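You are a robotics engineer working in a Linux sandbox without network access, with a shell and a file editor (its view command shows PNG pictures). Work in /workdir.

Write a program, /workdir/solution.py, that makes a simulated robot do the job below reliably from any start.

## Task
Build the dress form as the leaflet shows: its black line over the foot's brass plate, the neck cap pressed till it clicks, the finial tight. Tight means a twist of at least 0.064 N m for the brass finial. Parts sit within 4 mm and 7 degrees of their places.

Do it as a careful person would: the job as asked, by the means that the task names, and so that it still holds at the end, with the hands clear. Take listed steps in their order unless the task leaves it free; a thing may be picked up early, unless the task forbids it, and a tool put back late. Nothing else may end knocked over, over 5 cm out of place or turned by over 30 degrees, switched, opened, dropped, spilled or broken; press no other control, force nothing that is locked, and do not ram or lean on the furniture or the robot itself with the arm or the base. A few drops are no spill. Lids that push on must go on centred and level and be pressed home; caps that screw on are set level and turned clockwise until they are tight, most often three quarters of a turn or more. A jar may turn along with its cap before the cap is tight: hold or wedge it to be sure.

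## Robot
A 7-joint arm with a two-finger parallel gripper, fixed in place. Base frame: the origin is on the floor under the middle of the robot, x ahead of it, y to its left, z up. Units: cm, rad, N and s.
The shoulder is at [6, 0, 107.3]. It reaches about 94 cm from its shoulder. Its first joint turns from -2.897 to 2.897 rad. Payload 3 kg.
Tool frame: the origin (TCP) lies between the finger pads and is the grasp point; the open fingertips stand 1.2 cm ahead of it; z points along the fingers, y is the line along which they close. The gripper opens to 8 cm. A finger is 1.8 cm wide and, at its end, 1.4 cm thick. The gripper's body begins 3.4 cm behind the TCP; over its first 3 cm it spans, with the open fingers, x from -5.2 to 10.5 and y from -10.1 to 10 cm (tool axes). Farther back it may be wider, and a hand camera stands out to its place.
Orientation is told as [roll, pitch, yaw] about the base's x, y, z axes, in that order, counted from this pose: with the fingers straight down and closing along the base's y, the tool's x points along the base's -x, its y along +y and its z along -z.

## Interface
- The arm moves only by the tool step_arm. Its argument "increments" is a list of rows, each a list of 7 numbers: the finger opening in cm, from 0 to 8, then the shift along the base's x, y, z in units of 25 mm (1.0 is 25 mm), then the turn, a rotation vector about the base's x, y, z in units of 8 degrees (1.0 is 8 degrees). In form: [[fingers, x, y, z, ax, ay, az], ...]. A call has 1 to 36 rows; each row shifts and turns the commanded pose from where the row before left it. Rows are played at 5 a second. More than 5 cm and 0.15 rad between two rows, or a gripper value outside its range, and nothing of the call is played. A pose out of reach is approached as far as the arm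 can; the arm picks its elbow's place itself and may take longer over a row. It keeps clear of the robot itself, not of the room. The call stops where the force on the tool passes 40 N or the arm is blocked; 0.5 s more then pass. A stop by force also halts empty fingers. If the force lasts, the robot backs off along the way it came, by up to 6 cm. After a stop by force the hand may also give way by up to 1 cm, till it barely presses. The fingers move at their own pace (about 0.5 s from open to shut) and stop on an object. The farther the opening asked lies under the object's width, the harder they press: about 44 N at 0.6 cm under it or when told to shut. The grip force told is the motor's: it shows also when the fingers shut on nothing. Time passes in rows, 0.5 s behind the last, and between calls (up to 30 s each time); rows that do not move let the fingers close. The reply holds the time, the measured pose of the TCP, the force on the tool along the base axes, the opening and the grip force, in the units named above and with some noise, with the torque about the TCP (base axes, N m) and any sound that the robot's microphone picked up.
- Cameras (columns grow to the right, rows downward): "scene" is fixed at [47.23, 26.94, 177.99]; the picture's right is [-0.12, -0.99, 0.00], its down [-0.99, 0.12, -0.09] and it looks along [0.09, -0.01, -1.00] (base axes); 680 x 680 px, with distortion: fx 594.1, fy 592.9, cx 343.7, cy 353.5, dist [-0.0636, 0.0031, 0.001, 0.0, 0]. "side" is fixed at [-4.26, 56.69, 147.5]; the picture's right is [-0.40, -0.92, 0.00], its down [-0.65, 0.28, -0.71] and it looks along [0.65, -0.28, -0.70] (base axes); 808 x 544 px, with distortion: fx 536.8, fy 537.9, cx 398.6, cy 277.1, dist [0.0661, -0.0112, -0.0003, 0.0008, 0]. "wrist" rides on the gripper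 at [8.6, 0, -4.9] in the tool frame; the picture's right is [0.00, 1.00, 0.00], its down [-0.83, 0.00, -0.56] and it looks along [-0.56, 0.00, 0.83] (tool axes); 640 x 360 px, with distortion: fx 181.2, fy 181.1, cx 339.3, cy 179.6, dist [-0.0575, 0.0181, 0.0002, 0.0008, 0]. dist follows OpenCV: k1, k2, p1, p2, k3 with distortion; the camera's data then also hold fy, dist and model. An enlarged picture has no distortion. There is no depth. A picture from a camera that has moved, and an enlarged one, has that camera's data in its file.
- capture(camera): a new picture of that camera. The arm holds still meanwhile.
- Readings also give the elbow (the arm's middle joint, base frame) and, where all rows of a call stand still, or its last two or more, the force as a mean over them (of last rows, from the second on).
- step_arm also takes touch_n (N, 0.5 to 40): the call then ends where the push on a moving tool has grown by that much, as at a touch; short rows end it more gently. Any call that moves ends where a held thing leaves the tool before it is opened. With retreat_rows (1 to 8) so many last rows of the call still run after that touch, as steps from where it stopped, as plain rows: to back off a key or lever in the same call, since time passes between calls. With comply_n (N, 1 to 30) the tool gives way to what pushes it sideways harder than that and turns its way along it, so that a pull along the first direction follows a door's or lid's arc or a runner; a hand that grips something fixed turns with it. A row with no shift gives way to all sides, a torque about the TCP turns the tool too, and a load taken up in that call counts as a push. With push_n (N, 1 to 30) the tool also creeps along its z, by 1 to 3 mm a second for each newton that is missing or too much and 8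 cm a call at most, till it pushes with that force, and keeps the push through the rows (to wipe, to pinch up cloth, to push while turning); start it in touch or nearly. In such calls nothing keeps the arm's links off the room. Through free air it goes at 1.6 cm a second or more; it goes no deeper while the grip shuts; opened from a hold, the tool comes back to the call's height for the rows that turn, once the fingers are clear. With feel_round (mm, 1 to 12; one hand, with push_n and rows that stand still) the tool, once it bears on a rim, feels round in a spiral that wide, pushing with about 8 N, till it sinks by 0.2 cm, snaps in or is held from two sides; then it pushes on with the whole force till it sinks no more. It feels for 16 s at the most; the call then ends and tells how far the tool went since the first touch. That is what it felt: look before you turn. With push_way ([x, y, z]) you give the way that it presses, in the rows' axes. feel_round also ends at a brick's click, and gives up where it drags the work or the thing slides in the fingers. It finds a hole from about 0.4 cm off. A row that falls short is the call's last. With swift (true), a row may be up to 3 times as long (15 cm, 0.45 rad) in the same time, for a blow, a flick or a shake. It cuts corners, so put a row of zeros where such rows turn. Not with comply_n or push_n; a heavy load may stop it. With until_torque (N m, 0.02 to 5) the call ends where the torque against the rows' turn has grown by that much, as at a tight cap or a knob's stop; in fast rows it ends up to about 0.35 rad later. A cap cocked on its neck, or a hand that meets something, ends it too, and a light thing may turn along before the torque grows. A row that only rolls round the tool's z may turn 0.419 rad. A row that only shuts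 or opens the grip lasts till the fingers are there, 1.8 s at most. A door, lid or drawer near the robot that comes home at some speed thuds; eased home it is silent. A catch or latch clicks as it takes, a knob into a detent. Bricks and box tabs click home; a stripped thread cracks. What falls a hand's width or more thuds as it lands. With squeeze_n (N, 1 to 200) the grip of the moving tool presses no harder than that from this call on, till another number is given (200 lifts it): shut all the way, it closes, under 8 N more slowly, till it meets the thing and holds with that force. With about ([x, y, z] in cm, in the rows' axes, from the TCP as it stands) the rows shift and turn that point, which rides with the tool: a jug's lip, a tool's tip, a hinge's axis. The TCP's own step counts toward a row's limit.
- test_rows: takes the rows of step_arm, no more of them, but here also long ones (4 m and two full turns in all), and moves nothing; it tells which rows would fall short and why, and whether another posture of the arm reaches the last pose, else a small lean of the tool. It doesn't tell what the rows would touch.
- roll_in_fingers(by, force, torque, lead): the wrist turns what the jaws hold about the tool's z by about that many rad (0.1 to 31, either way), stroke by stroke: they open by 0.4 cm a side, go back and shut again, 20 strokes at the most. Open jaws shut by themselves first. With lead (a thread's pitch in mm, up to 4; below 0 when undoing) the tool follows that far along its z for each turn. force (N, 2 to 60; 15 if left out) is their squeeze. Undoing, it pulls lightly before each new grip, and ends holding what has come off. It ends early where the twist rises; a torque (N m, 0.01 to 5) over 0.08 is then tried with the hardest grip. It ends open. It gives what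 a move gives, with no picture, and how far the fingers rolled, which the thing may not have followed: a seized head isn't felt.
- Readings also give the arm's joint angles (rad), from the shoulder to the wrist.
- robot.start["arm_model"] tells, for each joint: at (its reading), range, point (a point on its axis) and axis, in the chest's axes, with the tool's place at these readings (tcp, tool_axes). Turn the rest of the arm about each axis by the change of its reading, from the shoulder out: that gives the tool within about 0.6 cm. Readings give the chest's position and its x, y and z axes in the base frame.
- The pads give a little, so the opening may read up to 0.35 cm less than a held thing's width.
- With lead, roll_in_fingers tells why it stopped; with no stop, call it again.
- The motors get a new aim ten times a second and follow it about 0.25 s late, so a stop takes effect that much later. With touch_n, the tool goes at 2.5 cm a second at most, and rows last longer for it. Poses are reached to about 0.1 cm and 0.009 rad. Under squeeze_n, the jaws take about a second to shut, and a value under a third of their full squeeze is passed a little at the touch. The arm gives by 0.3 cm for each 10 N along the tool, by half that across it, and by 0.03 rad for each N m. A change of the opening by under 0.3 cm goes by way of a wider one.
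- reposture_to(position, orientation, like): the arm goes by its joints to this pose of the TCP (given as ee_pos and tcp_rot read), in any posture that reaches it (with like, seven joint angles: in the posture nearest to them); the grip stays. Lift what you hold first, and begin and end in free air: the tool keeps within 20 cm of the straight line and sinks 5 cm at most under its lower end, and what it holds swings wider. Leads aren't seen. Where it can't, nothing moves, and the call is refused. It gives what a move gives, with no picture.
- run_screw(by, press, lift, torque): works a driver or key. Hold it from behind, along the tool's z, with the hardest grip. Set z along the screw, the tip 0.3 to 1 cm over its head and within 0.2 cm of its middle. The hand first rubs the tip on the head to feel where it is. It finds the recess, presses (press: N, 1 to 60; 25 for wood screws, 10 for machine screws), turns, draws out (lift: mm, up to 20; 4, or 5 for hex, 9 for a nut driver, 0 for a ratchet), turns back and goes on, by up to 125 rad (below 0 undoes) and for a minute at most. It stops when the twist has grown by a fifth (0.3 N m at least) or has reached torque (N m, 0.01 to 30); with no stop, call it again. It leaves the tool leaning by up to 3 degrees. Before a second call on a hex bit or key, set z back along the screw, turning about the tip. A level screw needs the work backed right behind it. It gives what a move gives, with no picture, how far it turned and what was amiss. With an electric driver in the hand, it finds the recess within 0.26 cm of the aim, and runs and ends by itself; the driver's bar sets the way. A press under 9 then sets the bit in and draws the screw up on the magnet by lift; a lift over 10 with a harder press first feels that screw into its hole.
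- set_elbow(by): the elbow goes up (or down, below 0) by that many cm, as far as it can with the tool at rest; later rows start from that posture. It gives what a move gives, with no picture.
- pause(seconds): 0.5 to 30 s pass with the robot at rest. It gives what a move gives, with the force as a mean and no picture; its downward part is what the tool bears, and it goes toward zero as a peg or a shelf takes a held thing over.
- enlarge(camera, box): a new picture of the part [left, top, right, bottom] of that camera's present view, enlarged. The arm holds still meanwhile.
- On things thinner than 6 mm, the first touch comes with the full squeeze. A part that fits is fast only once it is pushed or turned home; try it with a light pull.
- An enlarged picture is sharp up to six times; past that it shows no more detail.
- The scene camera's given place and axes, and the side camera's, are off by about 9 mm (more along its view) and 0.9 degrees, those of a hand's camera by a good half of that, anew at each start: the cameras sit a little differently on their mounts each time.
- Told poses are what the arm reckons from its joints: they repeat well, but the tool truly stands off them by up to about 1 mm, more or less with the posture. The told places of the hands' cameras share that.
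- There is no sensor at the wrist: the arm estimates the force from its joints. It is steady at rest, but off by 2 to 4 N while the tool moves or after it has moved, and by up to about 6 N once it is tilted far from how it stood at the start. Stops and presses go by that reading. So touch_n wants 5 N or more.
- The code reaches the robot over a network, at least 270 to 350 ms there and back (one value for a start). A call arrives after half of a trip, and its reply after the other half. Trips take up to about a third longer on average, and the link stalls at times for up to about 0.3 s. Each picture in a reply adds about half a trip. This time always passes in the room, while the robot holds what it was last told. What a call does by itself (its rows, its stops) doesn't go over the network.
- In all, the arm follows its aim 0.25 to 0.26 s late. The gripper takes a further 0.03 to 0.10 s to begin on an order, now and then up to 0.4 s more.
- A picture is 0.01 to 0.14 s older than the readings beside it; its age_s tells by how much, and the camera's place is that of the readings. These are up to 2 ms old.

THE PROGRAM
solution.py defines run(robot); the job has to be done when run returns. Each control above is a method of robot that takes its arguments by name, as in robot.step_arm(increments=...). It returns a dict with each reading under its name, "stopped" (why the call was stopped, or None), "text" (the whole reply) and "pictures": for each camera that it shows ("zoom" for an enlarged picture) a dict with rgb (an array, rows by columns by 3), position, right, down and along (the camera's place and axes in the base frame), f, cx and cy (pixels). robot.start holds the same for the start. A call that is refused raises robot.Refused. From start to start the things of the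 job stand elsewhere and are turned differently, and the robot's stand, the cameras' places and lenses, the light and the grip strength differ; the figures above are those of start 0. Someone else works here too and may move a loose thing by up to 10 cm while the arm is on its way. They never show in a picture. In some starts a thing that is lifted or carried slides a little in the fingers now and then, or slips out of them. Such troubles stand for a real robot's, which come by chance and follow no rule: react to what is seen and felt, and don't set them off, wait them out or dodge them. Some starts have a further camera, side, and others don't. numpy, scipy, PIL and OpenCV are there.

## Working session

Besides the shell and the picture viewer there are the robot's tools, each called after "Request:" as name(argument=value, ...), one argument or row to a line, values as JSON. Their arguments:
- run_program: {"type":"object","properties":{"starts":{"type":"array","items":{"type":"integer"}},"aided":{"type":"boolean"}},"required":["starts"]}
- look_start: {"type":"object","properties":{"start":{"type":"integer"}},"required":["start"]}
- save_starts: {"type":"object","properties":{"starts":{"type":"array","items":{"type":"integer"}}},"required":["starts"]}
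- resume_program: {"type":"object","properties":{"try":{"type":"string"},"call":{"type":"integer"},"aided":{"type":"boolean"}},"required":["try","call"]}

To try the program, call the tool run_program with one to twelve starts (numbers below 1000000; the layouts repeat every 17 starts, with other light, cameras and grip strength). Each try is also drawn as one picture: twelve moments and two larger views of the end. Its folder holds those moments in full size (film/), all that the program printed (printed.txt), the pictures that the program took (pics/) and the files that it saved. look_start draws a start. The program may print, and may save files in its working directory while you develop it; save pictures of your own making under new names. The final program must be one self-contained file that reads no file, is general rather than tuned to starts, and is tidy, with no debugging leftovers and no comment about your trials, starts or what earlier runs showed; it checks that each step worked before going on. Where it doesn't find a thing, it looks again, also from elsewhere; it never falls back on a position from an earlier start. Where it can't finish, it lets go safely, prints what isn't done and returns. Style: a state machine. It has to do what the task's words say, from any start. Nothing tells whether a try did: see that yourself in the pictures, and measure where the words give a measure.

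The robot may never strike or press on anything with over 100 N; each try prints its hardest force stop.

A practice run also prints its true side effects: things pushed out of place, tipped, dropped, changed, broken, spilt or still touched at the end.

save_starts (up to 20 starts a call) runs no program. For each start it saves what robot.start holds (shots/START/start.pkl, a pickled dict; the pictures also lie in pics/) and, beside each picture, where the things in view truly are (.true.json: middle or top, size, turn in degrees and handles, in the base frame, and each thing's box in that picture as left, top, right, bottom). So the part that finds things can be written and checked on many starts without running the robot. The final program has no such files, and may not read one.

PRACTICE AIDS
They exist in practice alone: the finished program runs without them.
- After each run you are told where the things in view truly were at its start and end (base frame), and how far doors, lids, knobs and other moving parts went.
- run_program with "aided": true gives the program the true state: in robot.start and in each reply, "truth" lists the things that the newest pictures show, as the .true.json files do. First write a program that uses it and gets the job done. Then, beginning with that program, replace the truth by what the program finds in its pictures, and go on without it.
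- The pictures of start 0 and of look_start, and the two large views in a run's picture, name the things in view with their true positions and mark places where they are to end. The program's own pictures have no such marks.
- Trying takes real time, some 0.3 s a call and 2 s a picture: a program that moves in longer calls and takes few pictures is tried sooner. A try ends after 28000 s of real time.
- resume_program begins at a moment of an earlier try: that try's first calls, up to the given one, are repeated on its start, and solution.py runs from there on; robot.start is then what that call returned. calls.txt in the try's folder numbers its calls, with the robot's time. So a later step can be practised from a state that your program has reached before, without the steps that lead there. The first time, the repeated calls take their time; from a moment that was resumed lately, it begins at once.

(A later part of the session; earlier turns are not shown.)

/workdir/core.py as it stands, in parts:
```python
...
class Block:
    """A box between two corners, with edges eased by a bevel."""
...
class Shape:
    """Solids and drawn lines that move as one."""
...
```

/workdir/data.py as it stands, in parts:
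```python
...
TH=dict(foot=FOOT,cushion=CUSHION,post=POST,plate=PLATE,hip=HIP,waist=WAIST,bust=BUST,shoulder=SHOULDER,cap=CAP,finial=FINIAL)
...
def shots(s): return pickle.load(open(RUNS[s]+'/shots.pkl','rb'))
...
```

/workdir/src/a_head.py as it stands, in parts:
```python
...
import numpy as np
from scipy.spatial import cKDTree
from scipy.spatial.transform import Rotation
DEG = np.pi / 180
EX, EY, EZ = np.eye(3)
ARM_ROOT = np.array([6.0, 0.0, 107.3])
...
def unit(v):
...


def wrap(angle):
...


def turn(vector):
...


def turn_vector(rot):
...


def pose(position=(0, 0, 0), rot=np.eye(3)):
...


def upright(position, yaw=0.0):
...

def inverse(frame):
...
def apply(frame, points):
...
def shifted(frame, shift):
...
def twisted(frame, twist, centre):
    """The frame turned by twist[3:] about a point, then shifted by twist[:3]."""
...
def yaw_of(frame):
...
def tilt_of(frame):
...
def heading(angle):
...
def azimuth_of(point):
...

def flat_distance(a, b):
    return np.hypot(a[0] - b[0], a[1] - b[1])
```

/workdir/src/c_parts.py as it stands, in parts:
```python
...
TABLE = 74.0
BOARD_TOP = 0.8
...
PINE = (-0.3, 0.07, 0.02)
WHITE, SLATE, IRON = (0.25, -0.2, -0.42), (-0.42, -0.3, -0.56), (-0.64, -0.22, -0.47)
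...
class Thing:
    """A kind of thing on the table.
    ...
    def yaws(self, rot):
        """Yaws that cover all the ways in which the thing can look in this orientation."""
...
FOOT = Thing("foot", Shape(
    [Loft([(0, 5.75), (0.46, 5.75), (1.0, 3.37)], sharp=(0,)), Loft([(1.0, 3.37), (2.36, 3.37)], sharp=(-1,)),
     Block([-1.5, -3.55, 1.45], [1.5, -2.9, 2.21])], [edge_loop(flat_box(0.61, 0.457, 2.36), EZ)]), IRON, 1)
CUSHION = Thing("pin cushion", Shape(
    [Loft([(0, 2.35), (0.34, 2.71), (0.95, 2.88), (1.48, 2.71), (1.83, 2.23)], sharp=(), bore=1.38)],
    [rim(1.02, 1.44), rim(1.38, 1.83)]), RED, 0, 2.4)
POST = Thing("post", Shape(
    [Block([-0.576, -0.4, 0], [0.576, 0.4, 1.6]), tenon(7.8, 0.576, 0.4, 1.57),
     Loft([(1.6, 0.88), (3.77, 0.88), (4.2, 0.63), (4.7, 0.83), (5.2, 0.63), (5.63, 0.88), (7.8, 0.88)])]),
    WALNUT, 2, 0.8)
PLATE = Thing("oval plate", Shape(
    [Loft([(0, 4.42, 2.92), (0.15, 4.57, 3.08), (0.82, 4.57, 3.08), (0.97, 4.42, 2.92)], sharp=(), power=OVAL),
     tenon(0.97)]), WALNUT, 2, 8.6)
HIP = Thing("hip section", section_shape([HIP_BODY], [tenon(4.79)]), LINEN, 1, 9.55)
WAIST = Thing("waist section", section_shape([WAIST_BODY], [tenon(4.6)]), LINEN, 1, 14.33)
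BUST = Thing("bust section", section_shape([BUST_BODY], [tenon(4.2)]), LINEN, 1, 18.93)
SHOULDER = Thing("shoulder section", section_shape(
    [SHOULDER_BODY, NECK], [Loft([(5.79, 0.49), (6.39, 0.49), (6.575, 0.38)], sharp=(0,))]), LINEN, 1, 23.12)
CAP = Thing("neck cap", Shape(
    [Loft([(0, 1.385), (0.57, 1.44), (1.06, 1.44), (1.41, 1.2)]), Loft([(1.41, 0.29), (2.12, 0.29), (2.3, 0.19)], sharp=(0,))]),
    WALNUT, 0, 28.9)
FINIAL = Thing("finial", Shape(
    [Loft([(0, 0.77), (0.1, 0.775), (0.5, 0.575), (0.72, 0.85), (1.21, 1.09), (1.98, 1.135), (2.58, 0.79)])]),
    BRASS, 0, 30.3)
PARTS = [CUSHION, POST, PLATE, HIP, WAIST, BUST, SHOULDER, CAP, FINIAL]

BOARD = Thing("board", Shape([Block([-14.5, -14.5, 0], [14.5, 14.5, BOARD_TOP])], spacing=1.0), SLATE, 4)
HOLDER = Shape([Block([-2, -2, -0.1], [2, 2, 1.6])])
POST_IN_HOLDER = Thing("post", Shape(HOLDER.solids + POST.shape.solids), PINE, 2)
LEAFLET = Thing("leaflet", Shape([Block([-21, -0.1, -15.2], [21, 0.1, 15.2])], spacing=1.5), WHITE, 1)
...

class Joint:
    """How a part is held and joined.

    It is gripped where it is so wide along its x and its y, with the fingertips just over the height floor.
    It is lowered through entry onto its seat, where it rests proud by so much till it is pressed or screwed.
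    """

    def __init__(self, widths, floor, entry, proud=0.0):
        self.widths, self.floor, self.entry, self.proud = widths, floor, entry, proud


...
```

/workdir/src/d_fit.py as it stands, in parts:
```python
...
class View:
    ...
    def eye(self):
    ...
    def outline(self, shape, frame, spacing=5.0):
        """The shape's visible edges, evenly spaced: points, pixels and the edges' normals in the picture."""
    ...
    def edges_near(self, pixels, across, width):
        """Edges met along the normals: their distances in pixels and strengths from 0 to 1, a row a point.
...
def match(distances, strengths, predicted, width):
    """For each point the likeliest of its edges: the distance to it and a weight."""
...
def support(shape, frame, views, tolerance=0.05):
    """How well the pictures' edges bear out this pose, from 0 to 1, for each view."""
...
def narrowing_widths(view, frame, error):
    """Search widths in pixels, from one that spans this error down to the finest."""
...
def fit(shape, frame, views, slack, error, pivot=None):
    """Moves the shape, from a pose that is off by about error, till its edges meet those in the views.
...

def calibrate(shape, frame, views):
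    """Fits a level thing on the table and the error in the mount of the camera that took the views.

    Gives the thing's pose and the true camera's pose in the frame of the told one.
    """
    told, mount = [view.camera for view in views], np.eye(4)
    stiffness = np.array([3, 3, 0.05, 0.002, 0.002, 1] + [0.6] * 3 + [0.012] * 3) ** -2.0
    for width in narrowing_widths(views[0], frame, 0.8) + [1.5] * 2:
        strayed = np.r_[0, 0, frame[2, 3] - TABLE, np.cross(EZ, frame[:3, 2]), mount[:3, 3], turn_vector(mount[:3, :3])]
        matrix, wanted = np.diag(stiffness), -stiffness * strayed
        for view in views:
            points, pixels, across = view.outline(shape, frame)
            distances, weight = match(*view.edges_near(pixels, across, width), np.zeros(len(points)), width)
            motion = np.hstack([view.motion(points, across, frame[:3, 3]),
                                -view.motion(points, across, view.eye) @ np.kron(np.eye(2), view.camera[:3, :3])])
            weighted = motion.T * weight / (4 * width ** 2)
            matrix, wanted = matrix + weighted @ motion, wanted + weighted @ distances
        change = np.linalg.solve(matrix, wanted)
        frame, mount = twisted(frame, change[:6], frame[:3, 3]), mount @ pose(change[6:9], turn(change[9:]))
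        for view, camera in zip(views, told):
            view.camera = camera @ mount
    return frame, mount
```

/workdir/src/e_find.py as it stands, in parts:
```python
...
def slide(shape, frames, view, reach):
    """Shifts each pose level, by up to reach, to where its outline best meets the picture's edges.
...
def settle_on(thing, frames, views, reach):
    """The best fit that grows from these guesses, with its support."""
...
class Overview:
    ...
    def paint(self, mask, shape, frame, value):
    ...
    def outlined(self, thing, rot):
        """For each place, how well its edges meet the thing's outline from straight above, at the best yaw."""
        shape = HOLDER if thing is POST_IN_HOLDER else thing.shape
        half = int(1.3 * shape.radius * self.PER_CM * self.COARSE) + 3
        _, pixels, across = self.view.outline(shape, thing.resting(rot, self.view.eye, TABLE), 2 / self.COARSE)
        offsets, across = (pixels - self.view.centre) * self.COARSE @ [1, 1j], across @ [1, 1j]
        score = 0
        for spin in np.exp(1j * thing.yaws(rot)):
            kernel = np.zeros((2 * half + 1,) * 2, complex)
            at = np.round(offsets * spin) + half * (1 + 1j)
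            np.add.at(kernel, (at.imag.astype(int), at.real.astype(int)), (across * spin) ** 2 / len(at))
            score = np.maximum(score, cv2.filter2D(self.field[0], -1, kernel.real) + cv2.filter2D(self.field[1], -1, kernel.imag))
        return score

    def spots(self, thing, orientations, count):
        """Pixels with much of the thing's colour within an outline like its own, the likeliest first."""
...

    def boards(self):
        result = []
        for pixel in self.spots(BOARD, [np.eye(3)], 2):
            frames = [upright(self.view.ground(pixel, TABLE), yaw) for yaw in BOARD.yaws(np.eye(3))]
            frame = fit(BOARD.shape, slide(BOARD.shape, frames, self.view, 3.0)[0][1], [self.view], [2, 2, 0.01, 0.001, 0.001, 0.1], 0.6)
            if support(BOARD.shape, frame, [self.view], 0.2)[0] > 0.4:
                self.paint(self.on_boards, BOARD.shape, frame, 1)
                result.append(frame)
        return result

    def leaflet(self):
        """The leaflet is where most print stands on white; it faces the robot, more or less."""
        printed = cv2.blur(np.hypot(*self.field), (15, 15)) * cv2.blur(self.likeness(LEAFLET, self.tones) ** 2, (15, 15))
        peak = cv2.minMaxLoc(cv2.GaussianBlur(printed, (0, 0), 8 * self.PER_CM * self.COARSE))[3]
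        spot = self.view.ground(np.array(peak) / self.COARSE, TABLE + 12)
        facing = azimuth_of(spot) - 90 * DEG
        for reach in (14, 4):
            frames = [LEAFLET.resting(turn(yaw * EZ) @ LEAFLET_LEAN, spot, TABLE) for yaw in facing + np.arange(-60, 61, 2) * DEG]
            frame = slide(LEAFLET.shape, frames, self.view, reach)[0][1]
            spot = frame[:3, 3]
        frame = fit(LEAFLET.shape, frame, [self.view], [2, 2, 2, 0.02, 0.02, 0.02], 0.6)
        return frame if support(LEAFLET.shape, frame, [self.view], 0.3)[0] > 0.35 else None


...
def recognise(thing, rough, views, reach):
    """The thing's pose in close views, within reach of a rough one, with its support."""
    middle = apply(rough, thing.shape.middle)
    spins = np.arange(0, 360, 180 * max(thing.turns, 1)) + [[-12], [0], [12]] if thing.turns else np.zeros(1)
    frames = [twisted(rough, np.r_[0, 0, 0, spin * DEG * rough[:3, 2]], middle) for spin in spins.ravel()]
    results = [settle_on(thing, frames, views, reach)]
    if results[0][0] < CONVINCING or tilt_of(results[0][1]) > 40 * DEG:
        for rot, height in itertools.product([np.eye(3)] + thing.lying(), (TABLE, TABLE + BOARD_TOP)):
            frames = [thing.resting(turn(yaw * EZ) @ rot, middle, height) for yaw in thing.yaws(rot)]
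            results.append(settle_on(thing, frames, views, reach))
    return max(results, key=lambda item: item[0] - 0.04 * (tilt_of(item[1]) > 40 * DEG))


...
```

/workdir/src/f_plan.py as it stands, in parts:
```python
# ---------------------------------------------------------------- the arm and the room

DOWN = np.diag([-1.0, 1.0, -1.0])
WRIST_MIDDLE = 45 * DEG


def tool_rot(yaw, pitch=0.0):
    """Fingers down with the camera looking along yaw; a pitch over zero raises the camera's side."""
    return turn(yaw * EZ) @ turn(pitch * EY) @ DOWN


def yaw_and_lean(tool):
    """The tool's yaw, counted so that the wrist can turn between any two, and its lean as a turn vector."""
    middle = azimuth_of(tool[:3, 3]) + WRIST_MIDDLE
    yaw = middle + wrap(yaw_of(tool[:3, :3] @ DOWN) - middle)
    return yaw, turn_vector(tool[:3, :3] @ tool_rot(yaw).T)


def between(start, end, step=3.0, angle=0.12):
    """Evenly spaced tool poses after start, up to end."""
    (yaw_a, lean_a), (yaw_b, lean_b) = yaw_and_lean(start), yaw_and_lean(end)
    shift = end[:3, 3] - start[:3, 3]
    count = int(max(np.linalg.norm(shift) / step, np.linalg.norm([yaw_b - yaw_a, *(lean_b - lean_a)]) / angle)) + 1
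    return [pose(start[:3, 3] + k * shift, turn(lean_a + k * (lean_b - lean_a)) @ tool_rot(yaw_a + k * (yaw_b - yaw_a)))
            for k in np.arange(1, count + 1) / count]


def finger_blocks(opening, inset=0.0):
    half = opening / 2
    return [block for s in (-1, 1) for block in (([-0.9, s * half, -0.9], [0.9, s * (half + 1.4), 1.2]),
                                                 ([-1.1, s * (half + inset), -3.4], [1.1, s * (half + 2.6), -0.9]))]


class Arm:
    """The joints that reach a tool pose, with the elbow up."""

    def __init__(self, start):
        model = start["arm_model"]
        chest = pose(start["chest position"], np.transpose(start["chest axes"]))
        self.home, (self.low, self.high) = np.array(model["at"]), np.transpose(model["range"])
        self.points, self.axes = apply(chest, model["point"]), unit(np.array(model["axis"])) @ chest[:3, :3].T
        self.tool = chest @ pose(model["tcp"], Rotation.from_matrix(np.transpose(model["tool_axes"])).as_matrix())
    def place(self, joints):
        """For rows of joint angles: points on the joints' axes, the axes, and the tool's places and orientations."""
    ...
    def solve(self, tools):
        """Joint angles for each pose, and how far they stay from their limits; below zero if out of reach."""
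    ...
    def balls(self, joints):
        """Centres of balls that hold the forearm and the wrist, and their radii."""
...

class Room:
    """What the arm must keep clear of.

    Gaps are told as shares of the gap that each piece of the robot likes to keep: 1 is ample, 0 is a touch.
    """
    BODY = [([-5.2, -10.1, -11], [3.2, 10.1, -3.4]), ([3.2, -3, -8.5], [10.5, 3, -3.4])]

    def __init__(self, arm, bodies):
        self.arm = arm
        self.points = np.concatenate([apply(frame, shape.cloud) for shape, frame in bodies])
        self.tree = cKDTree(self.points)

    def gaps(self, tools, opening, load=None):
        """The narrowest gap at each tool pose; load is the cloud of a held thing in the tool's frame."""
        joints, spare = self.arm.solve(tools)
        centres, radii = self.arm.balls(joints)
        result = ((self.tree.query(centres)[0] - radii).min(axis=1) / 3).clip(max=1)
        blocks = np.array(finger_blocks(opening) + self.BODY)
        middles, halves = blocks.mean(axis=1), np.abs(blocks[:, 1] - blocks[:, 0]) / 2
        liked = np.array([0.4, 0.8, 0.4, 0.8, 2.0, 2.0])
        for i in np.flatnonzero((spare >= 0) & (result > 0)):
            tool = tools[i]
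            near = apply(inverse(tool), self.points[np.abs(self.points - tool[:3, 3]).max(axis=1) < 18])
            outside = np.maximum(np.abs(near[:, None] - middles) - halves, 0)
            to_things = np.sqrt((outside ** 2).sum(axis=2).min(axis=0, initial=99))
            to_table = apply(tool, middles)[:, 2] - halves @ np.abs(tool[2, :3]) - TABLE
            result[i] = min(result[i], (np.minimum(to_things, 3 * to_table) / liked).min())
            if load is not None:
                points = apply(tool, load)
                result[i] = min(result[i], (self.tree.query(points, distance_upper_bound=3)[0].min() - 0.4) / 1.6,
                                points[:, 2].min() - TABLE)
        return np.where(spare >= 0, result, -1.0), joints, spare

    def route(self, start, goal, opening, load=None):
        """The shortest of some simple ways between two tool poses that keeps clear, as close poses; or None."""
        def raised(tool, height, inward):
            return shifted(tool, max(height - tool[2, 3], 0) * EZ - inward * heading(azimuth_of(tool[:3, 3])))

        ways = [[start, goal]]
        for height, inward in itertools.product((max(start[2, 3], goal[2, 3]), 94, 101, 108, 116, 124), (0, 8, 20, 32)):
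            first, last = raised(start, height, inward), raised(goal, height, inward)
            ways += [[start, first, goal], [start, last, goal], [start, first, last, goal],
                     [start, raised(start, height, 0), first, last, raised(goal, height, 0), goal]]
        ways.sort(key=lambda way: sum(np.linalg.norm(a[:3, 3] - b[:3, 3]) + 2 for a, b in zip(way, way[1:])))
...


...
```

```bash
cd /workdir && python - <<'EOF'
import pickle,numpy as np
st=pickle.load(open('shots/7/start.pkl','rb'))
print({k:(v if k not in('pictures','arm_model','text','truth') else '...') for k,v in st.items()})
for k,p in st['pictures'].items(): print(k,{a:(b if a!='rgb' else b.shape) for a,b in p.items()})
print(st['arm_model']['range'])
S=pickle.load(open('runs/006_start7/shots.pkl','rb'))
for s in S[:6]: print(s.get('box'),{a:(b if a!='rgb' else b.shape) for a,b in s['pic'].items() if a in('f','cx','cy','rgb','position','right')})
EOF
cut -c1-700 runs/009_start7/printed.txt | head -40; cat exp5.py
```

```text
{'stopped': None, 'text': '...', 'clock': 0.0, 'ee_pos': [42.07, 21.13, 106.72], 'tcp_rot': [0.0, -0.002, 0.0], 'contact_force': [0.0, 0.0, 0.0], 'wrist_torque': [0.0, 0.0, 0.0], 'opening': 8.01, 'gripper_force': 0.0, 'joint angles': [0.527, -0.389, 0.003, 2.489, 0.002, 1.04, 0.529], 'elbow': [2.2, -2.19, 139.7], 'chest position': [-0.0, 0.01, 107.29], 'chest axes': [[1.0, 0.0, 0.0], [0.0, 1.0, 0.0], [0.0, 0.0, 1.0]], 'pictures': '...', 'arm_model': '...'}
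scene {'position': array([ 53.48,  38.1 , 180.92]), 'right': array([-1.    , -0.0018,  0.    ]), 'down': array([-0.0018,  0.9734, -0.2292]), 'along': array([ 4.000e-04, -2.292e-01, -9.734e-01]), 'f': 673.9, 'cx': 343.7, 'cy': 353.5, 'fy': 672.5, 'dist': array([-0.0636,  0.0031,  0.001 ,  0.    ,  0.    ]), 'model': 'radial', 'age_s': 0.056, 'rgb': (680, 680, 3)}
wrist {'position': array([ 33.47,  21.12, 111.6 ]), 'right': array([-7.e-04,  1.e+00,  4.e-04]), 'down': array([8.264e-01, 4.000e-04, 5.631e-01]), 'along': array([ 5.631e-01,  7.000e-04, -8.264e-01]), 'f': 181.2, 'cx': 339.3, 'cy': 179.6, 'fy': 181.1, 'dist': array([-0.0575,  0.0181,  0.0002,  0.0008,  0.    ]), 'model': 'radial', 'age_s': 0.05, 'rgb': (360, 640, 3)}
side {'position': array([-19.08,  46.99, 140.72]), 'right': array([-0.3268, -0.9451,  0.    ]), 'down': array([-0.6095,  0.2108, -0.7642]), 'along': array([ 0.7223, -0.2498, -0.6449]), 'f': 532.6, 'cx': 398.6, 'cy': 277.1, 'fy': 533.7, 'dist': array([ 0.0661, -0.0112, -0.0003,  0.0008,  0.    ]), 'model': 'radial', 'age_s': 0.091, 'rgb': (544, 808, 3)}
[[-2.86234, 2.86234], [-1.72788, 1.72788], [-2.86234, 2.86234], [0.10472, 3.03687], [-2.86234, 2.86234], [-0.57596, 3.12414], [-3.64774, 2.07694]]
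[288, 128, 391, 231] {'position': array([49.98, 42.01, 94.71]), 'right': array([ 6.687e-01,  7.435e-01, -4.000e-04]), 'f': 624.0, 'cx': 319.4, 'cy': 179.4, 'rgb': (358, 640, 3)}
[291, 131, 386, 226] {'position': array([44.38, 20.41, 94.29]), 'right': array([-0.4627,  0.8865,  0.0014]), 'f': 677.3, 'cx': 323.3, 'cy': 183.3, 'rgb': (358, 640, 3)}
[287, 128, 390, 231] {'position': array([65.62, 12.85, 94.71]), 'right': array([-9.902e-01, -1.394e-01,  6.000e-04]), 'f': 624.0, 'cx': 322.8, 'cy': 179.4, 'rgb': (358, 640, 3)}
[281, 121, 397, 238] {'position': array([74.86, 29.96, 95.3 ]), 'right': array([-3.070e-02, -9.995e-01,  5.000e-04]), 'f': 548.1, 'cx': 321.1, 'cy': 179.4, 'rgb': (358, 640, 3)}
[285, 125, 393, 234] {'position': array([34.86, 47.27, 94.76]), 'right': array([ 0.4223,  0.9065, -0.0014]), 'f': 589.3, 'cx': 321.0, 'cy': 179.4, 'rgb': (358, 640, 3)}
[288, 128, 389, 229] {'position': array([35.65, 29.94, 94.37]), 'right': array([-0.7093,  0.7049, -0.001 ]), 'f': 636.6, 'cx': 323.0, 'cy': 183.1, 'rgb': (358, 640, 3)}
clock: 627.8; ee_pos: [62.97, 30.53, 106.35]; tcp_rot: [-0.005, -0.021, 0.255]; contact_force: [-0.3, -1.3, -0.9]; mean force: [-0.16, -1.52, -0.99]; wrist_torque: [-0.1, -0.08, -0.1]; opening: 3.53; gripper_force: 0.1; fingers rolled: 7.994; strokes: 4
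    [('dress', [63.1, 30.3, 75.2], 158.0), ('pin c', [63.1, 30.3, 77.3], 24.0), ('turne', [63.1, 30.3, 79.5], 154.0), ('oval ', [63.1, 30.3, 84.0], 149.0), ('hip s', [63.0, 30.2, 86.9], 147.0), ('waist', [63.0, 30.3, 91.6], 145.0), ('bust ', [63.3, 30.7, 96.0], 142.0), ('shoul', [63.1, 30.4, 100.4], 141.0), ('neck ', [63.0, 30.3, 104.0], -66.0), ('brass', [63.0, 30.3, 105.9], -119.0)]
clock: 664.6; ee_pos: [62.93, 30.44, 106.28]; tcp_rot: [-0.03, -0.007, 1.675]; contact_force: [1.0, -2.1, -0.2]; mean force: [0.89, -2.04, -0.39]; wrist_torque: [-0.04, 0.01, -0.16]; opening: 3.53; gripper_force: 0.1; fingers rolled: 7.994; strokes: 4
    [('dress', [63.1, 30.3, 75.2], 158.0), ('pin c', [63.1, 30.3, 77.3], 24.0), ('turne', [63.1, 30.3, 79.5], 154.0), ('oval ', [63.1, 30.3, 84.0], 149.0), ('hip s', [62.9, 30.1, 86.9], 147.0), ('waist', [63.0, 30.3, 91.6], 145.0), ('bust ', [63.3, 30.7, 96.0], 142.0), ('shoul', [63.1, 30.4, 100.4], 140.0), ('neck ', [63.0, 30.3, 104.0], -67.0), ('brass', [63.0, 30.3, 105.8], 145.0)]
clock: 690.9; ee_pos: [62.9, 30.37, 106.27]; tcp_rot: [-0.015, -0.031, 0.653]; contact_force: [0.6, -2.4, -1.4]; mean force: [0.74, -2.39, -1.61]; wrist_torque: [0.05, -0.1, 0.13]; opening: 3.53; gripper_force: 0.0; fingers rolled: 4.835; strokes: 4; stopped: the twist at the wrist rose to the torque asked for
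    [('dress', [63.1, 30.3, 75.2], 158.0), ('pin c', [63.1, 30.3, 77.3], 24.0), ('turne', [63.1, 30.3, 79.5], 153.0), ('oval ', [63.1, 30.3, 84.0], 149.0), ('hip s', [63.0, 30.1, 86.9], 146.0), ('waist', [63.0, 30.3, 91.6], 144.0), ('bust ', [63.3, 30.6, 96.0], 141.0), ('shoul', [63.1, 30.4, 100.4], 139.0), ('neck ', [63.0, 30.3, 104.0], -69.0), ('brass', [63.0, 30.3, 105.7], -144.0)]
[-0.002, 0.005, 0.733] [-0.15, -0.09, 0.0] [1.3, -1.8, -0.8] None None
[-0.002, 0.005, 0.663] [0.06, -0.07, 0.19] [1.2, -0.9, -0.6] None None
[-0.002, 0.003, 0.593] [0.29, 0.08, 0.04] [0.7, -2.0, -0.4] None None
[-0.002, 0.003, 0.527] [-0.04, 0.01, 0.19] [0.7, -2.3, -1.2] None None
[-0.002, 0.003, 0.461] [-0.02, 0.14, 0.4] [0.7, -1.1, -1.5] None None
[-0.004, 0.004, 0.386] [-0.01, 0.03, 0.11] [0.7, -1.6, -0.4] None None
[-0.003, 0.003, 0.314] [0.0, 0.01, 0.05] [-0.4, -1.8, 0.1] None None
[-0.004, 0.003, 0.248] [-0.1, 0.26, 0.0] [0.6, -1.5, 0.0] None None
[-0.003, 0.003, 0.18] [-0.05, 0.23, 0.22] [1.8, -1.8, -1.4] None None
[-0.004, 0.001, 0.113] [0.01, 0.1, 0.29] [0.4, -1.8, -1.8] None None
    [('dress', [63.1, 30.3, 75.2], 158.0), ('pin c', [63.1, 30.3, 77.3], 24.0), ('turne', [63.1, 30.3, 79.5], 148.0), ('oval ', [63.1, 30.3, 84.0], 139.0), ('hip s', [62.9, 30.2, 86.9], 136.0), ('waist', [63.0, 30.3, 91.6], 132.0), ('bust ', [63.4, 30.6, 96.0], 128.0), ('shoul', [63.1, 30.4, 100.4], 124.0), ('neck ', [63.0, 30.4, 104.0], -83.0), ('brass', [63.0, 30.4, 105.7], -161.0)]
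[-0.003, 0.002, 0.033] [0.07, -0.07, 0.08] [1.0, -1.0, 0.4] None None
[-0.002, 0.002, -0.038] [0.02, -0.03, -0.18] [-0.5, -1.4, -0.1] None None
[-0.002, 0.004, -0.108] [0.16, 0.18, -0.07] [1.1, -1.9, -0.2] None None
[-0.002, 0.002, -0.178] [0.13, 0.09, 0.02] [0.6, -1.5, -1.2] None None
[0.0, 0.002, -0.249] [0.08, 0.05, 0.12] [0.3, -1.3, -0.2] None None
[0.0, 0.002, -0.314] [0.29, -0.01, -0.03] [0.6, -2.7, -1.0] None None
[0.002, 0.002, -0.386] [-0.1, 0.14, -0.01] [1.0, -0.1, -0.4] None None
[-0.002, 0.0, -0.454] [-0.1, 0.1, 0.09] [-0.2, -1.1, -1.2] None None
[-0.002, 0.0, -0.518] [0.02, 0.13, 0.23] [0.2, -2.4, -0.8] None None
[0.0, 0.0, -0.592] [-0.01, 0.02, 0.08] [1.1, -1.2, -0.4] None None
    [('dress', [63.1, 30.3, 75.2], 157.0), ('pin c', [63.1, 30.3, 77.3], 24.0), ('turne', [63.1, 30.3, 79.5], 148.0), ('oval ', [63.1, 30.3, 84.0], 140.0), ('hip s', [62.9, 30.1, 86.9], 137.0), ('waist', [63.0, 30.3, 91.6], 133.0), ('bust ', [63.3, 30.5, 96.0], 130.0), ('shoul', [63.1, 30.4, 100.4], 126.0), ('neck ', [63.0, 30.3, 104.0], -81.0), ('brass', [63.0, 30.3, 105.7], -158.0)]
[0, -10, 0] [62.85, 20.37, 112.26] [0.002, 0.002, -0.6]
     [62.85, 20.4, 112.27] [0.0, 0.0, -0.6] [0.56, -1.17, -0.11] [ 8.543  0.02  -4.91 ] [-0.4684 -0.4677  1.5213]
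     [62.85, 20.39, 112.28] [0.0, 0.0, -0.6] [0.75, -0.83, 0.11] [ 8.566  0.053 -4.89 ] [-0.4679 -0.4682  1.5208]
[0, 0.03, 0] [62.85, 20.39, 112.28] [0.0, 0.0, -0.6]
     [62.85, 20.4, 112.28] [0.0, 0.0, -0.6] [0.65, -0.87, -0.09] [ 8.56   0.044 -4.89 ] [-0.4679 -0.4681  1.5208]
     [62.85, 20.39, 112.28] [0.0, 0.0, -0.6] [0.77, -0.79, -0.4] [ 8.566  0.053 -4.88 ] [-0.4679 -0.4682  1.5208]
[0, 0.03, 0] [62.85, 20.4, 112.28] [0.0, 0.0, -0.6]
     [62.85, 20.4, 112.28] [0.0, 0.0, -0.6] [0.78, -1.04, -0.04] [ 8.56   0.044 -4.89 ] [-0.4679 -0.4681  1.5208]
     [62.85, 20.4, 112.28] [0.0, 0.0, -0.6] [0.21, -0.93, 0.04] [ 8.56   0.044 -4.88 ] [-0.4679 -0.4682  1.5208]
[0, 0.03, 0] [62.88, 20.5, 112.27] [0.0, 0.0, -0.6]
     [62.88, 20.49, 112.28] [0.0, 0.0, -0.6] [0.4, -1.42, -0.83] [ 8.577  0.033 -4.88 ] [-0.4676 -0.4682  1.5208]
     [62.88, 20.49, 112.28] [0.0, 0.0, -0.6] [0.61, -2.26, -0.64] [ 8.577  0.033 -4.89 ] [-0.4677 -0.4681  1.5208]
def short(r): return '; '.join(l for l in r['text'].split('\n') if not l.startswith(('joint','elbow','chest')))
def look_truth(d):
    d.note(d.robot.capture(camera='side'))
    print('   ',[(n[:5],t['centre'],t['yaw']) for n,t in d.truth.items() if 'board' not in n and 'leaf' not in n])
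def run(robot):
    d=Dev(robot)
    for k in range(5):
        r=d.note(robot.roll_in_fingers(by=8,force=15,torque=0.075,lead=0.8)); print(short(r))
        look_truth(d)
        if r['stopped']: break
    d.grip=4; d.hold(4,3)
    yaw=d.r['tcp_rot'][2]
    d.go(d.p,Rz(0.8)@R0)
    for k in range(2):
        d.hold(0,5,squeeze_n=40)
        for j in range(10):
            r=d.note(robot.step_arm(increments=[[0,0,0,0,0,0,-0.25]]*2+[[0,0,0,0,0,0,0]]*4)); print(r['tcp_rot'],r['wrist_torque'],r['contact_force'],r['stopped'],r.get('heard'))
        look_truth(d)
        d.hold(4,3)
    d.go(d.p+[0,0,6])
    # settling
    for step in ([0,-10,0],[0,0.03,0],[0,0.03,0],[0,0.03,0],[0.05,0,0],[0.05,0,0],[0,0,0.05],[-10,0,3]):
        n=int(np.linalg.norm(step)/4)+1
        r=d.note(robot.step_arm(increments=[[4,*(np.array(step)/n/2.5),0,0,0]]*n)); print(step,r['ee_pos'],r['tcp_rot'])
        for j in range(2):
            c=robot.enlarge(camera='wrist',box=[300,160,380,200])['pictures']['zoom']
            r=d.note(robot.pause(seconds=0.5))
            A=np.column_stack([c['right'],c['down'],c['along']])
            print('    ',r['ee_pos'],r['tcp_rot'],r['mean force'],np.round(d.R.T@(c['position']-d.p),3),np.round(Rot.from_matrix(d.R.T@A).as_rotvec(),4))
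```

```bash
cd /workdir && python - <<'EOF'
import re
s=open('src/c_parts.py').read()
i=s.index('class Joint:')
s=s[:i]+'''class Hold:
    """A place to grip a part: its widths along x and y, or one if it is round, and the fingertips' lowest height."""

    def __init__(self, widths, floor, cost=0.0):
        self.widths, self.floor, self.cost = widths, floor, cost


HOLDS = {
    CUSHION: [Hold([5.7], 0.05)],
    POST: [Hold([1.15, 0.8], 7.8), Hold([1.76], 5.4, 1.0)],
    PLATE: [Hold([2.33, 1.55], 0.97)],
    HIP: [Hold([2.33, 1.55], 4.79)],
    WAIST: [Hold([2.33, 1.55], 4.6)],
    BUST: [Hold([2.33, 1.55], 4.2)],
    SHOULDER: [Hold([2.6], 3.95)],
    CAP: [Hold([2.85], 0.0)],
    FINIAL: [Hold([2.25], 0.35)],
}
ENTRY = {CUSHION: 0.3, POST: 3.5, PLATE: 1.6, HIP: 1.95, WAIST: 1.95, BUST: 1.95, SHOULDER: 1.95, CAP: 0.8, FINIAL: 0.9}
PROUD = {CAP: 0.2, FINIAL: 0.6}

'''
s=s.replace('''BOARD = Thing("board", Shape([Block([-14.5, -14.5, 0], [14.5, 14.5, BOARD_TOP])], spacing=1.0), SLATE, 4)
HOLDER = Shape([Block([-2, -2, -0.1], [2, 2, 1.6])])
POST_IN_HOLDER = Thing("post", Shape(HOLDER.solids + POST.shape.solids), PINE, 2)''','''BOARDS = [Thing("board", Shape([Block([-14.5, -14.5, 0], [14.5, 14.5, BOARD_TOP])], spacing=1.0), SLATE, 4) for _ in range(2)]
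HOLDER = Thing("holder", Shape([Block([-2, -2, -0.1], [2, 2, 1.6])]), PINE, 4)
POST_IN_HOLDER = Thing("post in its holder", Shape(HOLDER.shape.solids + POST.shape.solids), PINE, 2)''')
open('src/c_parts.py','w').write(s)

s=open('src/e_find.py').read()
s=s.replace("shape = HOLDER if thing is POST_IN_HOLDER else thing.shape","shape = HOLDER.shape if thing is POST_IN_HOLDER else thing.shape")
old=s[s.index("    def boards(self):"):s.index("    def leaflet(self):")]
new='''    def boards(self):
        found = {}
        for board, pixel in zip(BOARDS, self.spots(BOARDS[0], [np.eye(3)], len(BOARDS))):
            frames = [upright(self.view.ground(pixel, TABLE), yaw) for yaw in board.yaws(np.eye(3))]
            frame = slide(board.shape, frames, self.view, 3.0)[0][1]
            frame = fit(board.shape, frame, [self.view], [2, 2, 0.01, 0.001, 0.001, 0.1], 0.6)
            if support(board.shape, frame, [self.view], 0.2)[0] > 0.4:
                self.paint(self.on_boards, board.shape, frame, 1)
                found[board] = frame
        return found

'''
s=s.replace(old,new)
s=s.replace('''        return frame if support(LEAFLET.shape, frame, [self.view], 0.3)[0] > 0.35 else None
''','''        return {LEAFLET: frame} if support(LEAFLET.shape, frame, [self.view], 0.3)[0] > 0.35 else {}
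''')
old=s[s.index("    spins = np.arange(0, 360, 180"):s.index("    results = [settle_on(thing, frames, views, reach)]")]
s=s.replace(old,'''    frames = [twisted(rough, np.r_[0, 0, 0, spin * rough[:3, 2]], middle) for spin in thing.yaws(np.eye(3))]
''')
open('src/e_find.py','w').write(s)

s=open('src/d_fit.py').read()
i=s.index('def calibrate(')
s=s[:i]+'''def calibrate(shape, frame, views, told, mount):
    """Fits a level thing on the table together with the wrist camera's mount, which lies near the told one."""
    stiffness = np.array([3, 3, 0.05, 0.002, 0.002, 1] + [0.6] * 3 + [0.012] * 3) ** -2.0
    for width in narrowing_widths(views[-1], frame, 0.8) + [1.5] * 2:
        error = inverse(told) @ mount
        strayed = np.r_[0, 0, frame[2, 3] - TABLE, np.cross(EZ, frame[:3, 2]), error[:3, 3], turn_vector(error[:3, :3])]
        matrix, wanted = np.diag(stiffness), -stiffness * strayed
        for view in views:
            points, pixels, across = view.outline(shape, frame)
            distances, weight = match(*view.edges_near(pixels, across, width), np.zeros(len(points)), width)
            motion = np.hstack([view.motion(points, across, frame[:3, 3]),
                                -view.motion(points, across, view.eye) @ np.kron(np.eye(2), view.camera[:3, :3])])
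            weighted = motion.T * weight / (4 * width ** 2)
            matrix, wanted = matrix + weighted @ motion, wanted + weighted @ distances
        change = np.linalg.solve(matrix, wanted)
        frame, mount = twisted(frame, change[:6], frame[:3, 3]), mount @ pose(change[6:9], turn(change[9:]))
        for view in views:
            view.camera = view.tool @ mount
    return frame, mount

'''
open('src/d_fit.py','w').write(s)

s=open('src/a_head.py').read()
s=s.replace("from scipy.spatial import cKDTree","from scipy.spatial import ConvexHull, cKDTree")
s=s.replace('''def flat_distance(a, b):''','''def around_root(azimuth, radius, height):
    return ARM_ROOT * [1, 1, 0] + radius * heading(azimuth) + height * EZ


def flat_distance(a, b):''')
open('src/a_head.py','w').write(s)

s=open('src/f_plan.py').read()
arm=s[s.index('class Arm:'):s.index('class Room:')]
new='''
# ---------------------------------------------------------------- the arm and the room

DOWN = np.diag([-1.0, 1.0, -1.0])
WRIST_MIDDLE = 45 * DEG
OVER_PARTS, OVER_ALL = TABLE + 9, TABLE + 45
GRIPPER_BODY = [([-5.2, -10.1, -11], [3.2, 10.1, -3.4]), ([3.2, -3, -8.5], [10.5, 3, -3.4])]


def tool_rot(yaw, pitch=0.0):
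    """Fingers down with the camera looking along yaw; a pitch over zero raises the camera's side."""
    return turn(yaw * EZ) @ turn(pitch * EY) @ DOWN


def yaw_and_lean(tool):
    """The tool's yaw, counted so that the wrist can turn between any two, and its lean as a turn vector."""
    middle = azimuth_of(tool[:3, 3]) + WRIST_MIDDLE
    yaw = middle + wrap(yaw_of(tool[:3, :3] @ DOWN) - middle)
    return yaw, turn_vector(tool[:3, :3] @ tool_rot(yaw).T)


def between(start, end, step=3.0):
    """Evenly spaced tool poses after start, up to end; long ways curve round the arm's root."""
    def spelt(tool):
        yaw, lean = yaw_and_lean(tool)
        return np.array([azimuth_of(tool[:3, 3]), flat_distance(tool[:3, 3], ARM_ROOT), tool[2, 3], yaw, *lean])

    first, last = spelt(start), spelt(end)
    change = last - first
    length = np.linalg.norm(change[:3] * [max(first[1], last[1]), 1, 1])
    count = int(max(length / step, (abs(change[3]) + np.linalg.norm(change[4:])) / 0.14)) + 1
    return [pose(around_root(*row[:3]), turn(row[4:]) @ tool_rot(row[3])) for row in np.linspace(first, last, count + 1)[1:]]


def through(stops, step=3.0):
    return [tool for a, b in zip(stops, stops[1:]) if not np.allclose(a, b) for tool in between(a, b, step)]


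def finger_blocks(opening, inset=0.0):
    half = opening / 2
    return [block for s in (-1, 1) for block in (([-0.9, s * half, -0.9], [0.9, s * (half + 1.4), 1.2]),
                                                 ([-1.1, s * (half + inset), -3.4], [1.1, s * (half + 2.6), -0.9]))]


def lowest(tool, blocks):
    """The height of each block's lowest corner."""
    blocks = np.array(blocks)
    return apply(tool, blocks.mean(axis=1))[:, 2] - np.abs(blocks[:, 1] - blocks[:, 0]) @ np.abs(tool[2, :3]) / 2


def cleared(tool, load=None):
    """The pose raised till the hand and its load, a cloud in the tool's frame, pass over all loose parts."""
    low = lowest(tool, finger_blocks(8) + GRIPPER_BODY).min()
    low = low if load is None else min(low, apply(tool, load)[:, 2].min())
    return shifted(tool, max(OVER_PARTS - low, 0) * EZ)


def backed_off(tool, length=4.5):
    return tool @ pose((0, 0, -length))


def arrival(tool):
    """Over the place where a part is let go, and aside so that the camera sees that place past the part."""
    return shifted(tool, 7 * EZ - 5 * unit(tool[:3, 0] * [1, 1, 0]))


'''+arm+'''class Room:
    """What the arm must keep clear of: the things, the table, and the walls that may stand not far beyond them.

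    Gaps are told as shares of the gap that each piece of the robot likes to keep: 1 is ample, 0 is a touch.
    """
    BEYOND = 20

    def __init__(self, arm, places):
        self.arm = arm
        ring = [around_root(azimuth, 32, 0) for azimuth in np.arange(24) * np.pi / 12]
        clouds = {thing: apply(frame, thing.shape.cloud) for thing, frame in places.items()}
        self.points = np.concatenate([ring, *clouds.values()])
        self.tree = cKDTree(self.points)
        self.walls = ConvexHull(np.concatenate([ring] + [c for t, c in clouds.items() if t not in BOARDS])[:, :2]).equations

    def gaps(self, tools, opening, load=None):
        """The narrowest gap at each tool pose, the joints there, and how far they stay from their limits."""
        joints, spare = self.arm.solve(tools)
        centres, radii = self.arm.balls(joints)
        free = np.minimum(self.tree.query(centres)[0], centres[..., 2] - TABLE)
        to_walls = self.BEYOND - (centres[..., :2] @ self.walls[:, :2].T + self.walls[:, 2]).max(axis=-1)
        result = ((np.minimum(free, to_walls + 3) - radii).min(axis=1) / 3).clip(max=1)
        blocks = np.array(finger_blocks(opening) + GRIPPER_BODY)
        middles, halves = blocks.mean(axis=1), np.abs(blocks[:, 1] - blocks[:, 0]) / 2
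        liked = np.array([0.4, 0.8, 0.4, 0.8, 2.0, 2.0])
        for i in np.flatnonzero((spare >= 0) & (result > 0)):
            tool = tools[i]
            near = apply(inverse(tool), self.points[np.abs(self.points - tool[:3, 3]).max(axis=1) < 18])
            outside = np.maximum(np.abs(near[:, None] - middles) - halves, 0)
            to_things = np.sqrt((outside ** 2).sum(axis=2).min(axis=0, initial=99))
            result[i] = min(result[i], (np.minimum(to_things, 3 * (lowest(tool, blocks) - TABLE)) / liked).min())
            if load is not None:
                result[i] = min(result[i], (self.tree.query(apply(tool, load), distance_upper_bound=3)[0].min() - 0.4) / 1.6)
        return np.where(spare >= 0, result, -1.0), joints, spare

    def route(self, start, goal, opening, load=None):
        """The stops of the shortest of some simple ways between two tool poses that keeps clear; or None."""
        def raised(tool, height, inward):
            inward = min(inward, max(flat_distance(tool[:3, 3], ARM_ROOT) - 33, 0))
            return shifted(tool, max(height - tool[2, 3], 0) * EZ - inward * heading(azimuth_of(tool[:3, 3])))

        ways = [[start, goal]]
        for height, inward in itertools.product((max(start[2, 3], goal[2, 3]), 94, 101, 108, 116, 124), (0, 8, 20, 32)):
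            first, last = raised(start, height, inward), raised(goal, height, inward)
            ways += [[start, first, goal], [start, last, goal], [start, first, last, goal],
                     [start, raised(start, height, 0), first, last, raised(goal, height, 0), goal]]
        ways.sort(key=lambda way: sum(np.linalg.norm(a[:3, 3] - b[:3, 3]) + 2 for a, b in zip(way, way[1:])))
        ends = self.gaps([start, goal], opening, load)[0].clip(-1, 1)
        fallback = 0.4, None
        for way in ways:
            tools = [start] + through(way)
            places = np.array([tool[:3, 3] for tool in tools])
            needed = np.minimum(*(gap + np.linalg.norm(places - end[:3, 3], axis=1) / 8 for gap, end in zip(ends, (start, goal))))
            gaps, joints, _ = self.gaps(tools, opening, load)
            share = 1 + (gaps - needed.clip(max=1)).min() if np.abs(np.diff(joints, axis=0)).max(initial=0) < 0.6 else 0
            if share > 0.9:
                return way
            fallback = max(fallback, (share, way), key=lambda item: item[0])
        return fallback[1]

    def strain(self, tools, opening, steps):
        """A cost for working at each of these tool poses and at the steps from it; infinite if that cannot be done."""
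        gaps, _, spare = self.gaps([step for tool in tools for step in (tool, *steps(tool))], opening)
        gaps, spare = gaps.reshape(len(tools), -1).min(axis=1), spare.reshape(len(tools), -1).min(axis=1)
        cost = 4 * (1 - gaps) ** 2 + 20 * np.maximum(0.25 - spare, 0) ** 2
        return np.where((gaps > 0.1) & (spare > 0.04), cost, np.inf)

    def viewpoints(self, middle, distance, opening):
        """Clear tool poses that point the fingers at a spot from about this far, with the camera's line of sight."""
        rots = [tool_rot(yaw * DEG, pitch * DEG) for yaw in range(0, 360, 15) for pitch in (12, 0, -15, -30)]
        tools = [backed_off(pose(middle, rot), distance + more) for rot in rots for more in (0, 5)]
        tools = [tool for tool in tools if np.allclose(cleared(tool), tool)]
        gaps, _, spare = self.gaps(tools, opening)
        eyes = np.array([apply(tool, (8.6, 0, -4.9)) for tool in tools])
        sights = middle + np.linspace(0.3, 0.9, 9)[:, None, None] * (eyes - middle)
        usable = (gaps > 0.9) & (spare > 0.1) & (self.tree.query(sights)[0].min(axis=0) > 1.5)
        return [(tool, unit(middle - eye)) for tool, eye, good in zip(tools, eyes, usable) if good]


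class Grip:
    """A tool pose in a part's frame, the part's width between the pads there, and a cost."""

    def __init__(self, tool, width, cost):
        self.tool, self.width, self.cost = tool, width, cost
        self.opening = min(width + 2.2, 8.0)


def grips_of(part, frame):
    """Ways to grip the part as it stands or lies, from above or aslant; the handiest first."""
    ground = apply(frame, part.shape.cloud)[:, 2].min()
    grips = []
    for hold in HOLDS[part]:
        for yaw, pitch in itertools.product(range(0, 360, 15 if len(hold.widths) == 1 else 90), range(-84, 85, 12)):
            across_x, slant = len(hold.widths) > 1 and yaw % 180 != 0, min(abs(pitch), 37) * DEG
            width = hold.widths[0 if across_x else -1]
            tool = frame @ pose((0, 0, hold.floor + 0.13 + 1.2 * np.cos(slant) + 0.9 * np.sin(slant)), tool_rot(yaw * DEG, pitch * DEG))
            rise = max(ground + 0.12 - lowest(tool, finger_blocks(width)[::2]).min(), 0) if tilt_of(frame) > 40 * DEG else 0
            if tool[2, 2] < -0.3 and rise < 0.9:
                cost = hold.cost + abs(pitch) / 25 + 0.3 * (pitch != 0) + 0.3 * across_x + np.arccos(-tool[2, 2]) + rise
                cost += 0.4 * abs(np.sin(yaw * DEG)) * (part is SHOULDER)
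                grips.append(Grip(inverse(frame) @ shifted(tool, rise * EZ), width, cost))
    return sorted(grips, key=lambda grip: grip.cost)


def best_release(room, grip, goals):
    """The cheapest of these places for a part in this grip: the cost and the place."""
    tools = [goal @ grip.tool for goal in goals]
    costs = room.strain(tools, grip.opening, lambda tool: (backed_off(tool), arrival(tool), cleared(arrival(tool))))
    costs += [0.1 * abs(yaw_and_lean(tool)[0] - azimuth_of(tool[:3, 3])) for tool in tools]
    return costs.min(), goals[costs.argmin()]


def best_grip(room, part, frame, goals):
    """The cheapest grip that takes the part from its pose to one of the goals: the cost and the grip, if any."""
    best = np.inf, None
    for grip in grips_of(part, frame):
        if grip.cost >= best[0]:
            break
        load = apply(inverse(grip.tool), part.shape.cloud)
        cost = grip.cost + room.strain([frame @ grip.tool], grip.opening,
                                       lambda tool: (backed_off(tool), cleared(backed_off(tool)), cleared(tool, load)))[0]
        if cost < best[0]:
            best = min(best, (cost + best_release(room, grip, goals)[0], grip), key=lambda item: item[0])
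    return best

'''
open('src/f_plan.py','w').write(new)
EOF
sh mk.sh; cat > t12.py <<'EOF'
from data import *
import time
st=pickle.load(open('shots/7/start.pkl','rb')); arm=Arm(st)
W=pickle.load(open('worlds.pkl','rb'))
def world(k):
    w=W[k]; pl={t:w[n] for n,t in TH.items()}; pl[LEAFLET]=w['leaflet']; pl[HOLDER]=w['post']; pl.update(zip(BOARDS,w['boards'])); return pl
if __name__=='__main__':
  for k in sorted(W):
    pl=world(k); line=[]; t0=time.time(); F=pl[FOOT]
    for p in PARTS:
        room=Room(arm,{t:f for t,f in pl.items() if t is not p})
        goals=[F@upright([0,0,p.seat],y) for y in np.arange(0,2*np.pi-.01,2*np.pi/(p.turns or 24))]
        c,g=best_grip(room,p,pl[p],goals)
        nv=len(room.viewpoints(apply(pl[p],p.shape.middle),11,8))
        line.append('%s:'%p.name[:4]+('NONE' if g is None else '%.1f/%d'%(c,np.round(np.arcsin(g.tool[2,0])/DEG)))+'(%d)'%nv)
        pl[p]=goals[0]
    print(k,' '.join(line),round(time.time()-t0),flush=True)
EOF
python t12.py
```

```text
0 pin :1.2/0(131) post:0.1/0(159) oval:0.1/0(152) hip :0.4/0(116) wais:0.1/0(158) bust:0.1/0(126) shou:2.1/-24(47) neck:0.0/0(141) fini:2.6/36(23) 7
1 pin :0.0/0(144) post:0.1/0(151) oval:0.3/0(155) hip :NONE(39) wais:0.1/0(115) bust:1.0/-12(53) shou:1.0/-12(47) neck:0.1/0(138) fini:0.6/0(85) 9
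2 pin :0.0/0(128) post:0.0/0(162) oval:0.0/0(124) hip :0.9/12(110) wais:1.7/24(85) bust:1.7/24(34) shou:0.0/0(142) neck:1.8/0(67) fini:1.8/24(80) 7
3 pin :1.7/0(120) post:0.1/0(158) oval:0.3/0(153) hip :0.1/0(100) wais:0.1/0(156) bust:0.1/0(145) shou:0.2/0(114) neck:NONE(30) fini:0.0/0(100) 7
4 pin :1.6/-12(138) post:0.1/0(154) oval:0.6/0(139) hip :0.4/0(154) wais:0.1/0(161) bust:0.1/0(145) shou:2.7/36(33) neck:2.2/-24(40) fini:0.0/0(58) 6
5 pin :0.0/0(139) post:0.1/0(165) oval:0.6/0(133) hip :1.0/12(107) wais:0.3/0(145) bust:0.1/0(159) shou:0.1/0(138) neck:0.0/0(95) fini:0.0/0(119) 6
6 pin :1.2/0(139) post:0.0/0(163) oval:0.0/0(155) hip :0.2/0(160) wais:0.0/0(147) bust:0.0/0(147) shou:1.3/12(48) neck:2.9/36(22) fini:4.1/36(49) 7
7 pin :0.0/0(132) post:0.1/0(166) oval:0.1/0(148) hip :0.1/0(115) wais:0.1/0(136) bust:0.1/0(112) shou:0.1/0(160) neck:0.0/0(111) fini:0.0/0(141) 7
8 pin :1.2/0(135) post:0.1/0(155) oval:0.3/0(156) hip :2.4/-36(42) wais:0.1/0(114) bust:0.1/0(153) shou:0.4/0(108) neck:NONE(49) fini:0.0/0(112) 6
9 pin :1.2/0(136) post:0.0/0(163) oval:0.0/0(163) hip :1.4/-12(54) wais:0.2/0(145) bust:0.9/0(128) shou:0.1/0(146) neck:1.4/12(141) fini:1.8/24(22) 5
10 pin :1.5/24(140) post:0.1/0(165) oval:0.3/0(79) hip :0.1/0(114) wais:0.1/0(157) bust:0.1/0(143) shou:1.4/-12(47) neck:1.4/-12(93) fini:0.0/0(115) 8
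11 pin :1.2/0(137) post:0.1/0(166) oval:0.1/0(159) hip :0.1/0(146) wais:1.1/-12(129) bust:0.3/0(124) shou:0.1/0(145) neck:1.8/0(123) fini:0.0/0(135) 7
12 pin :0.2/0(140) post:0.1/0(163) oval:0.7/0(125) hip :1.8/24(44) wais:0.1/0(157) bust:0.1/0(130) shou:0.1/0(110) neck:0.0/0(115) fini:0.0/0(109) 7
13 pin :1.3/12(100) post:0.1/0(160) oval:0.3/0(151) hip :0.2/0(160) wais:0.1/0(157) bust:1.4/12(102) shou:0.4/0(85) neck:1.7/-12(147) fini:3.6/36(5) 8
14 pin :1.2/0(143) post:0.1/0(156) oval:0.1/0(145) hip :0.2/0(162) wais:1.4/-12(43) bust:1.5/12(108) shou:0.1/0(125) neck:1.8/0(53) fini:0.0/0(131) 8
15 pin :0.0/0(136) post:0.0/0(163) oval:0.0/0(155) hip :0.1/0(113) wais:0.0/0(152) bust:0.0/0(140) shou:0.0/0(145) neck:5.0/36(22) fini:0.0/0(69) 7
16 pin :1.2/0(140) post:0.1/0(166) oval:0.1/0(155) hip :0.4/0(112) wais:0.4/0(161) bust:0.8/0(99) shou:0.2/0(121) neck:1.8/0(52) fini:4.7/-60(135) 6
```

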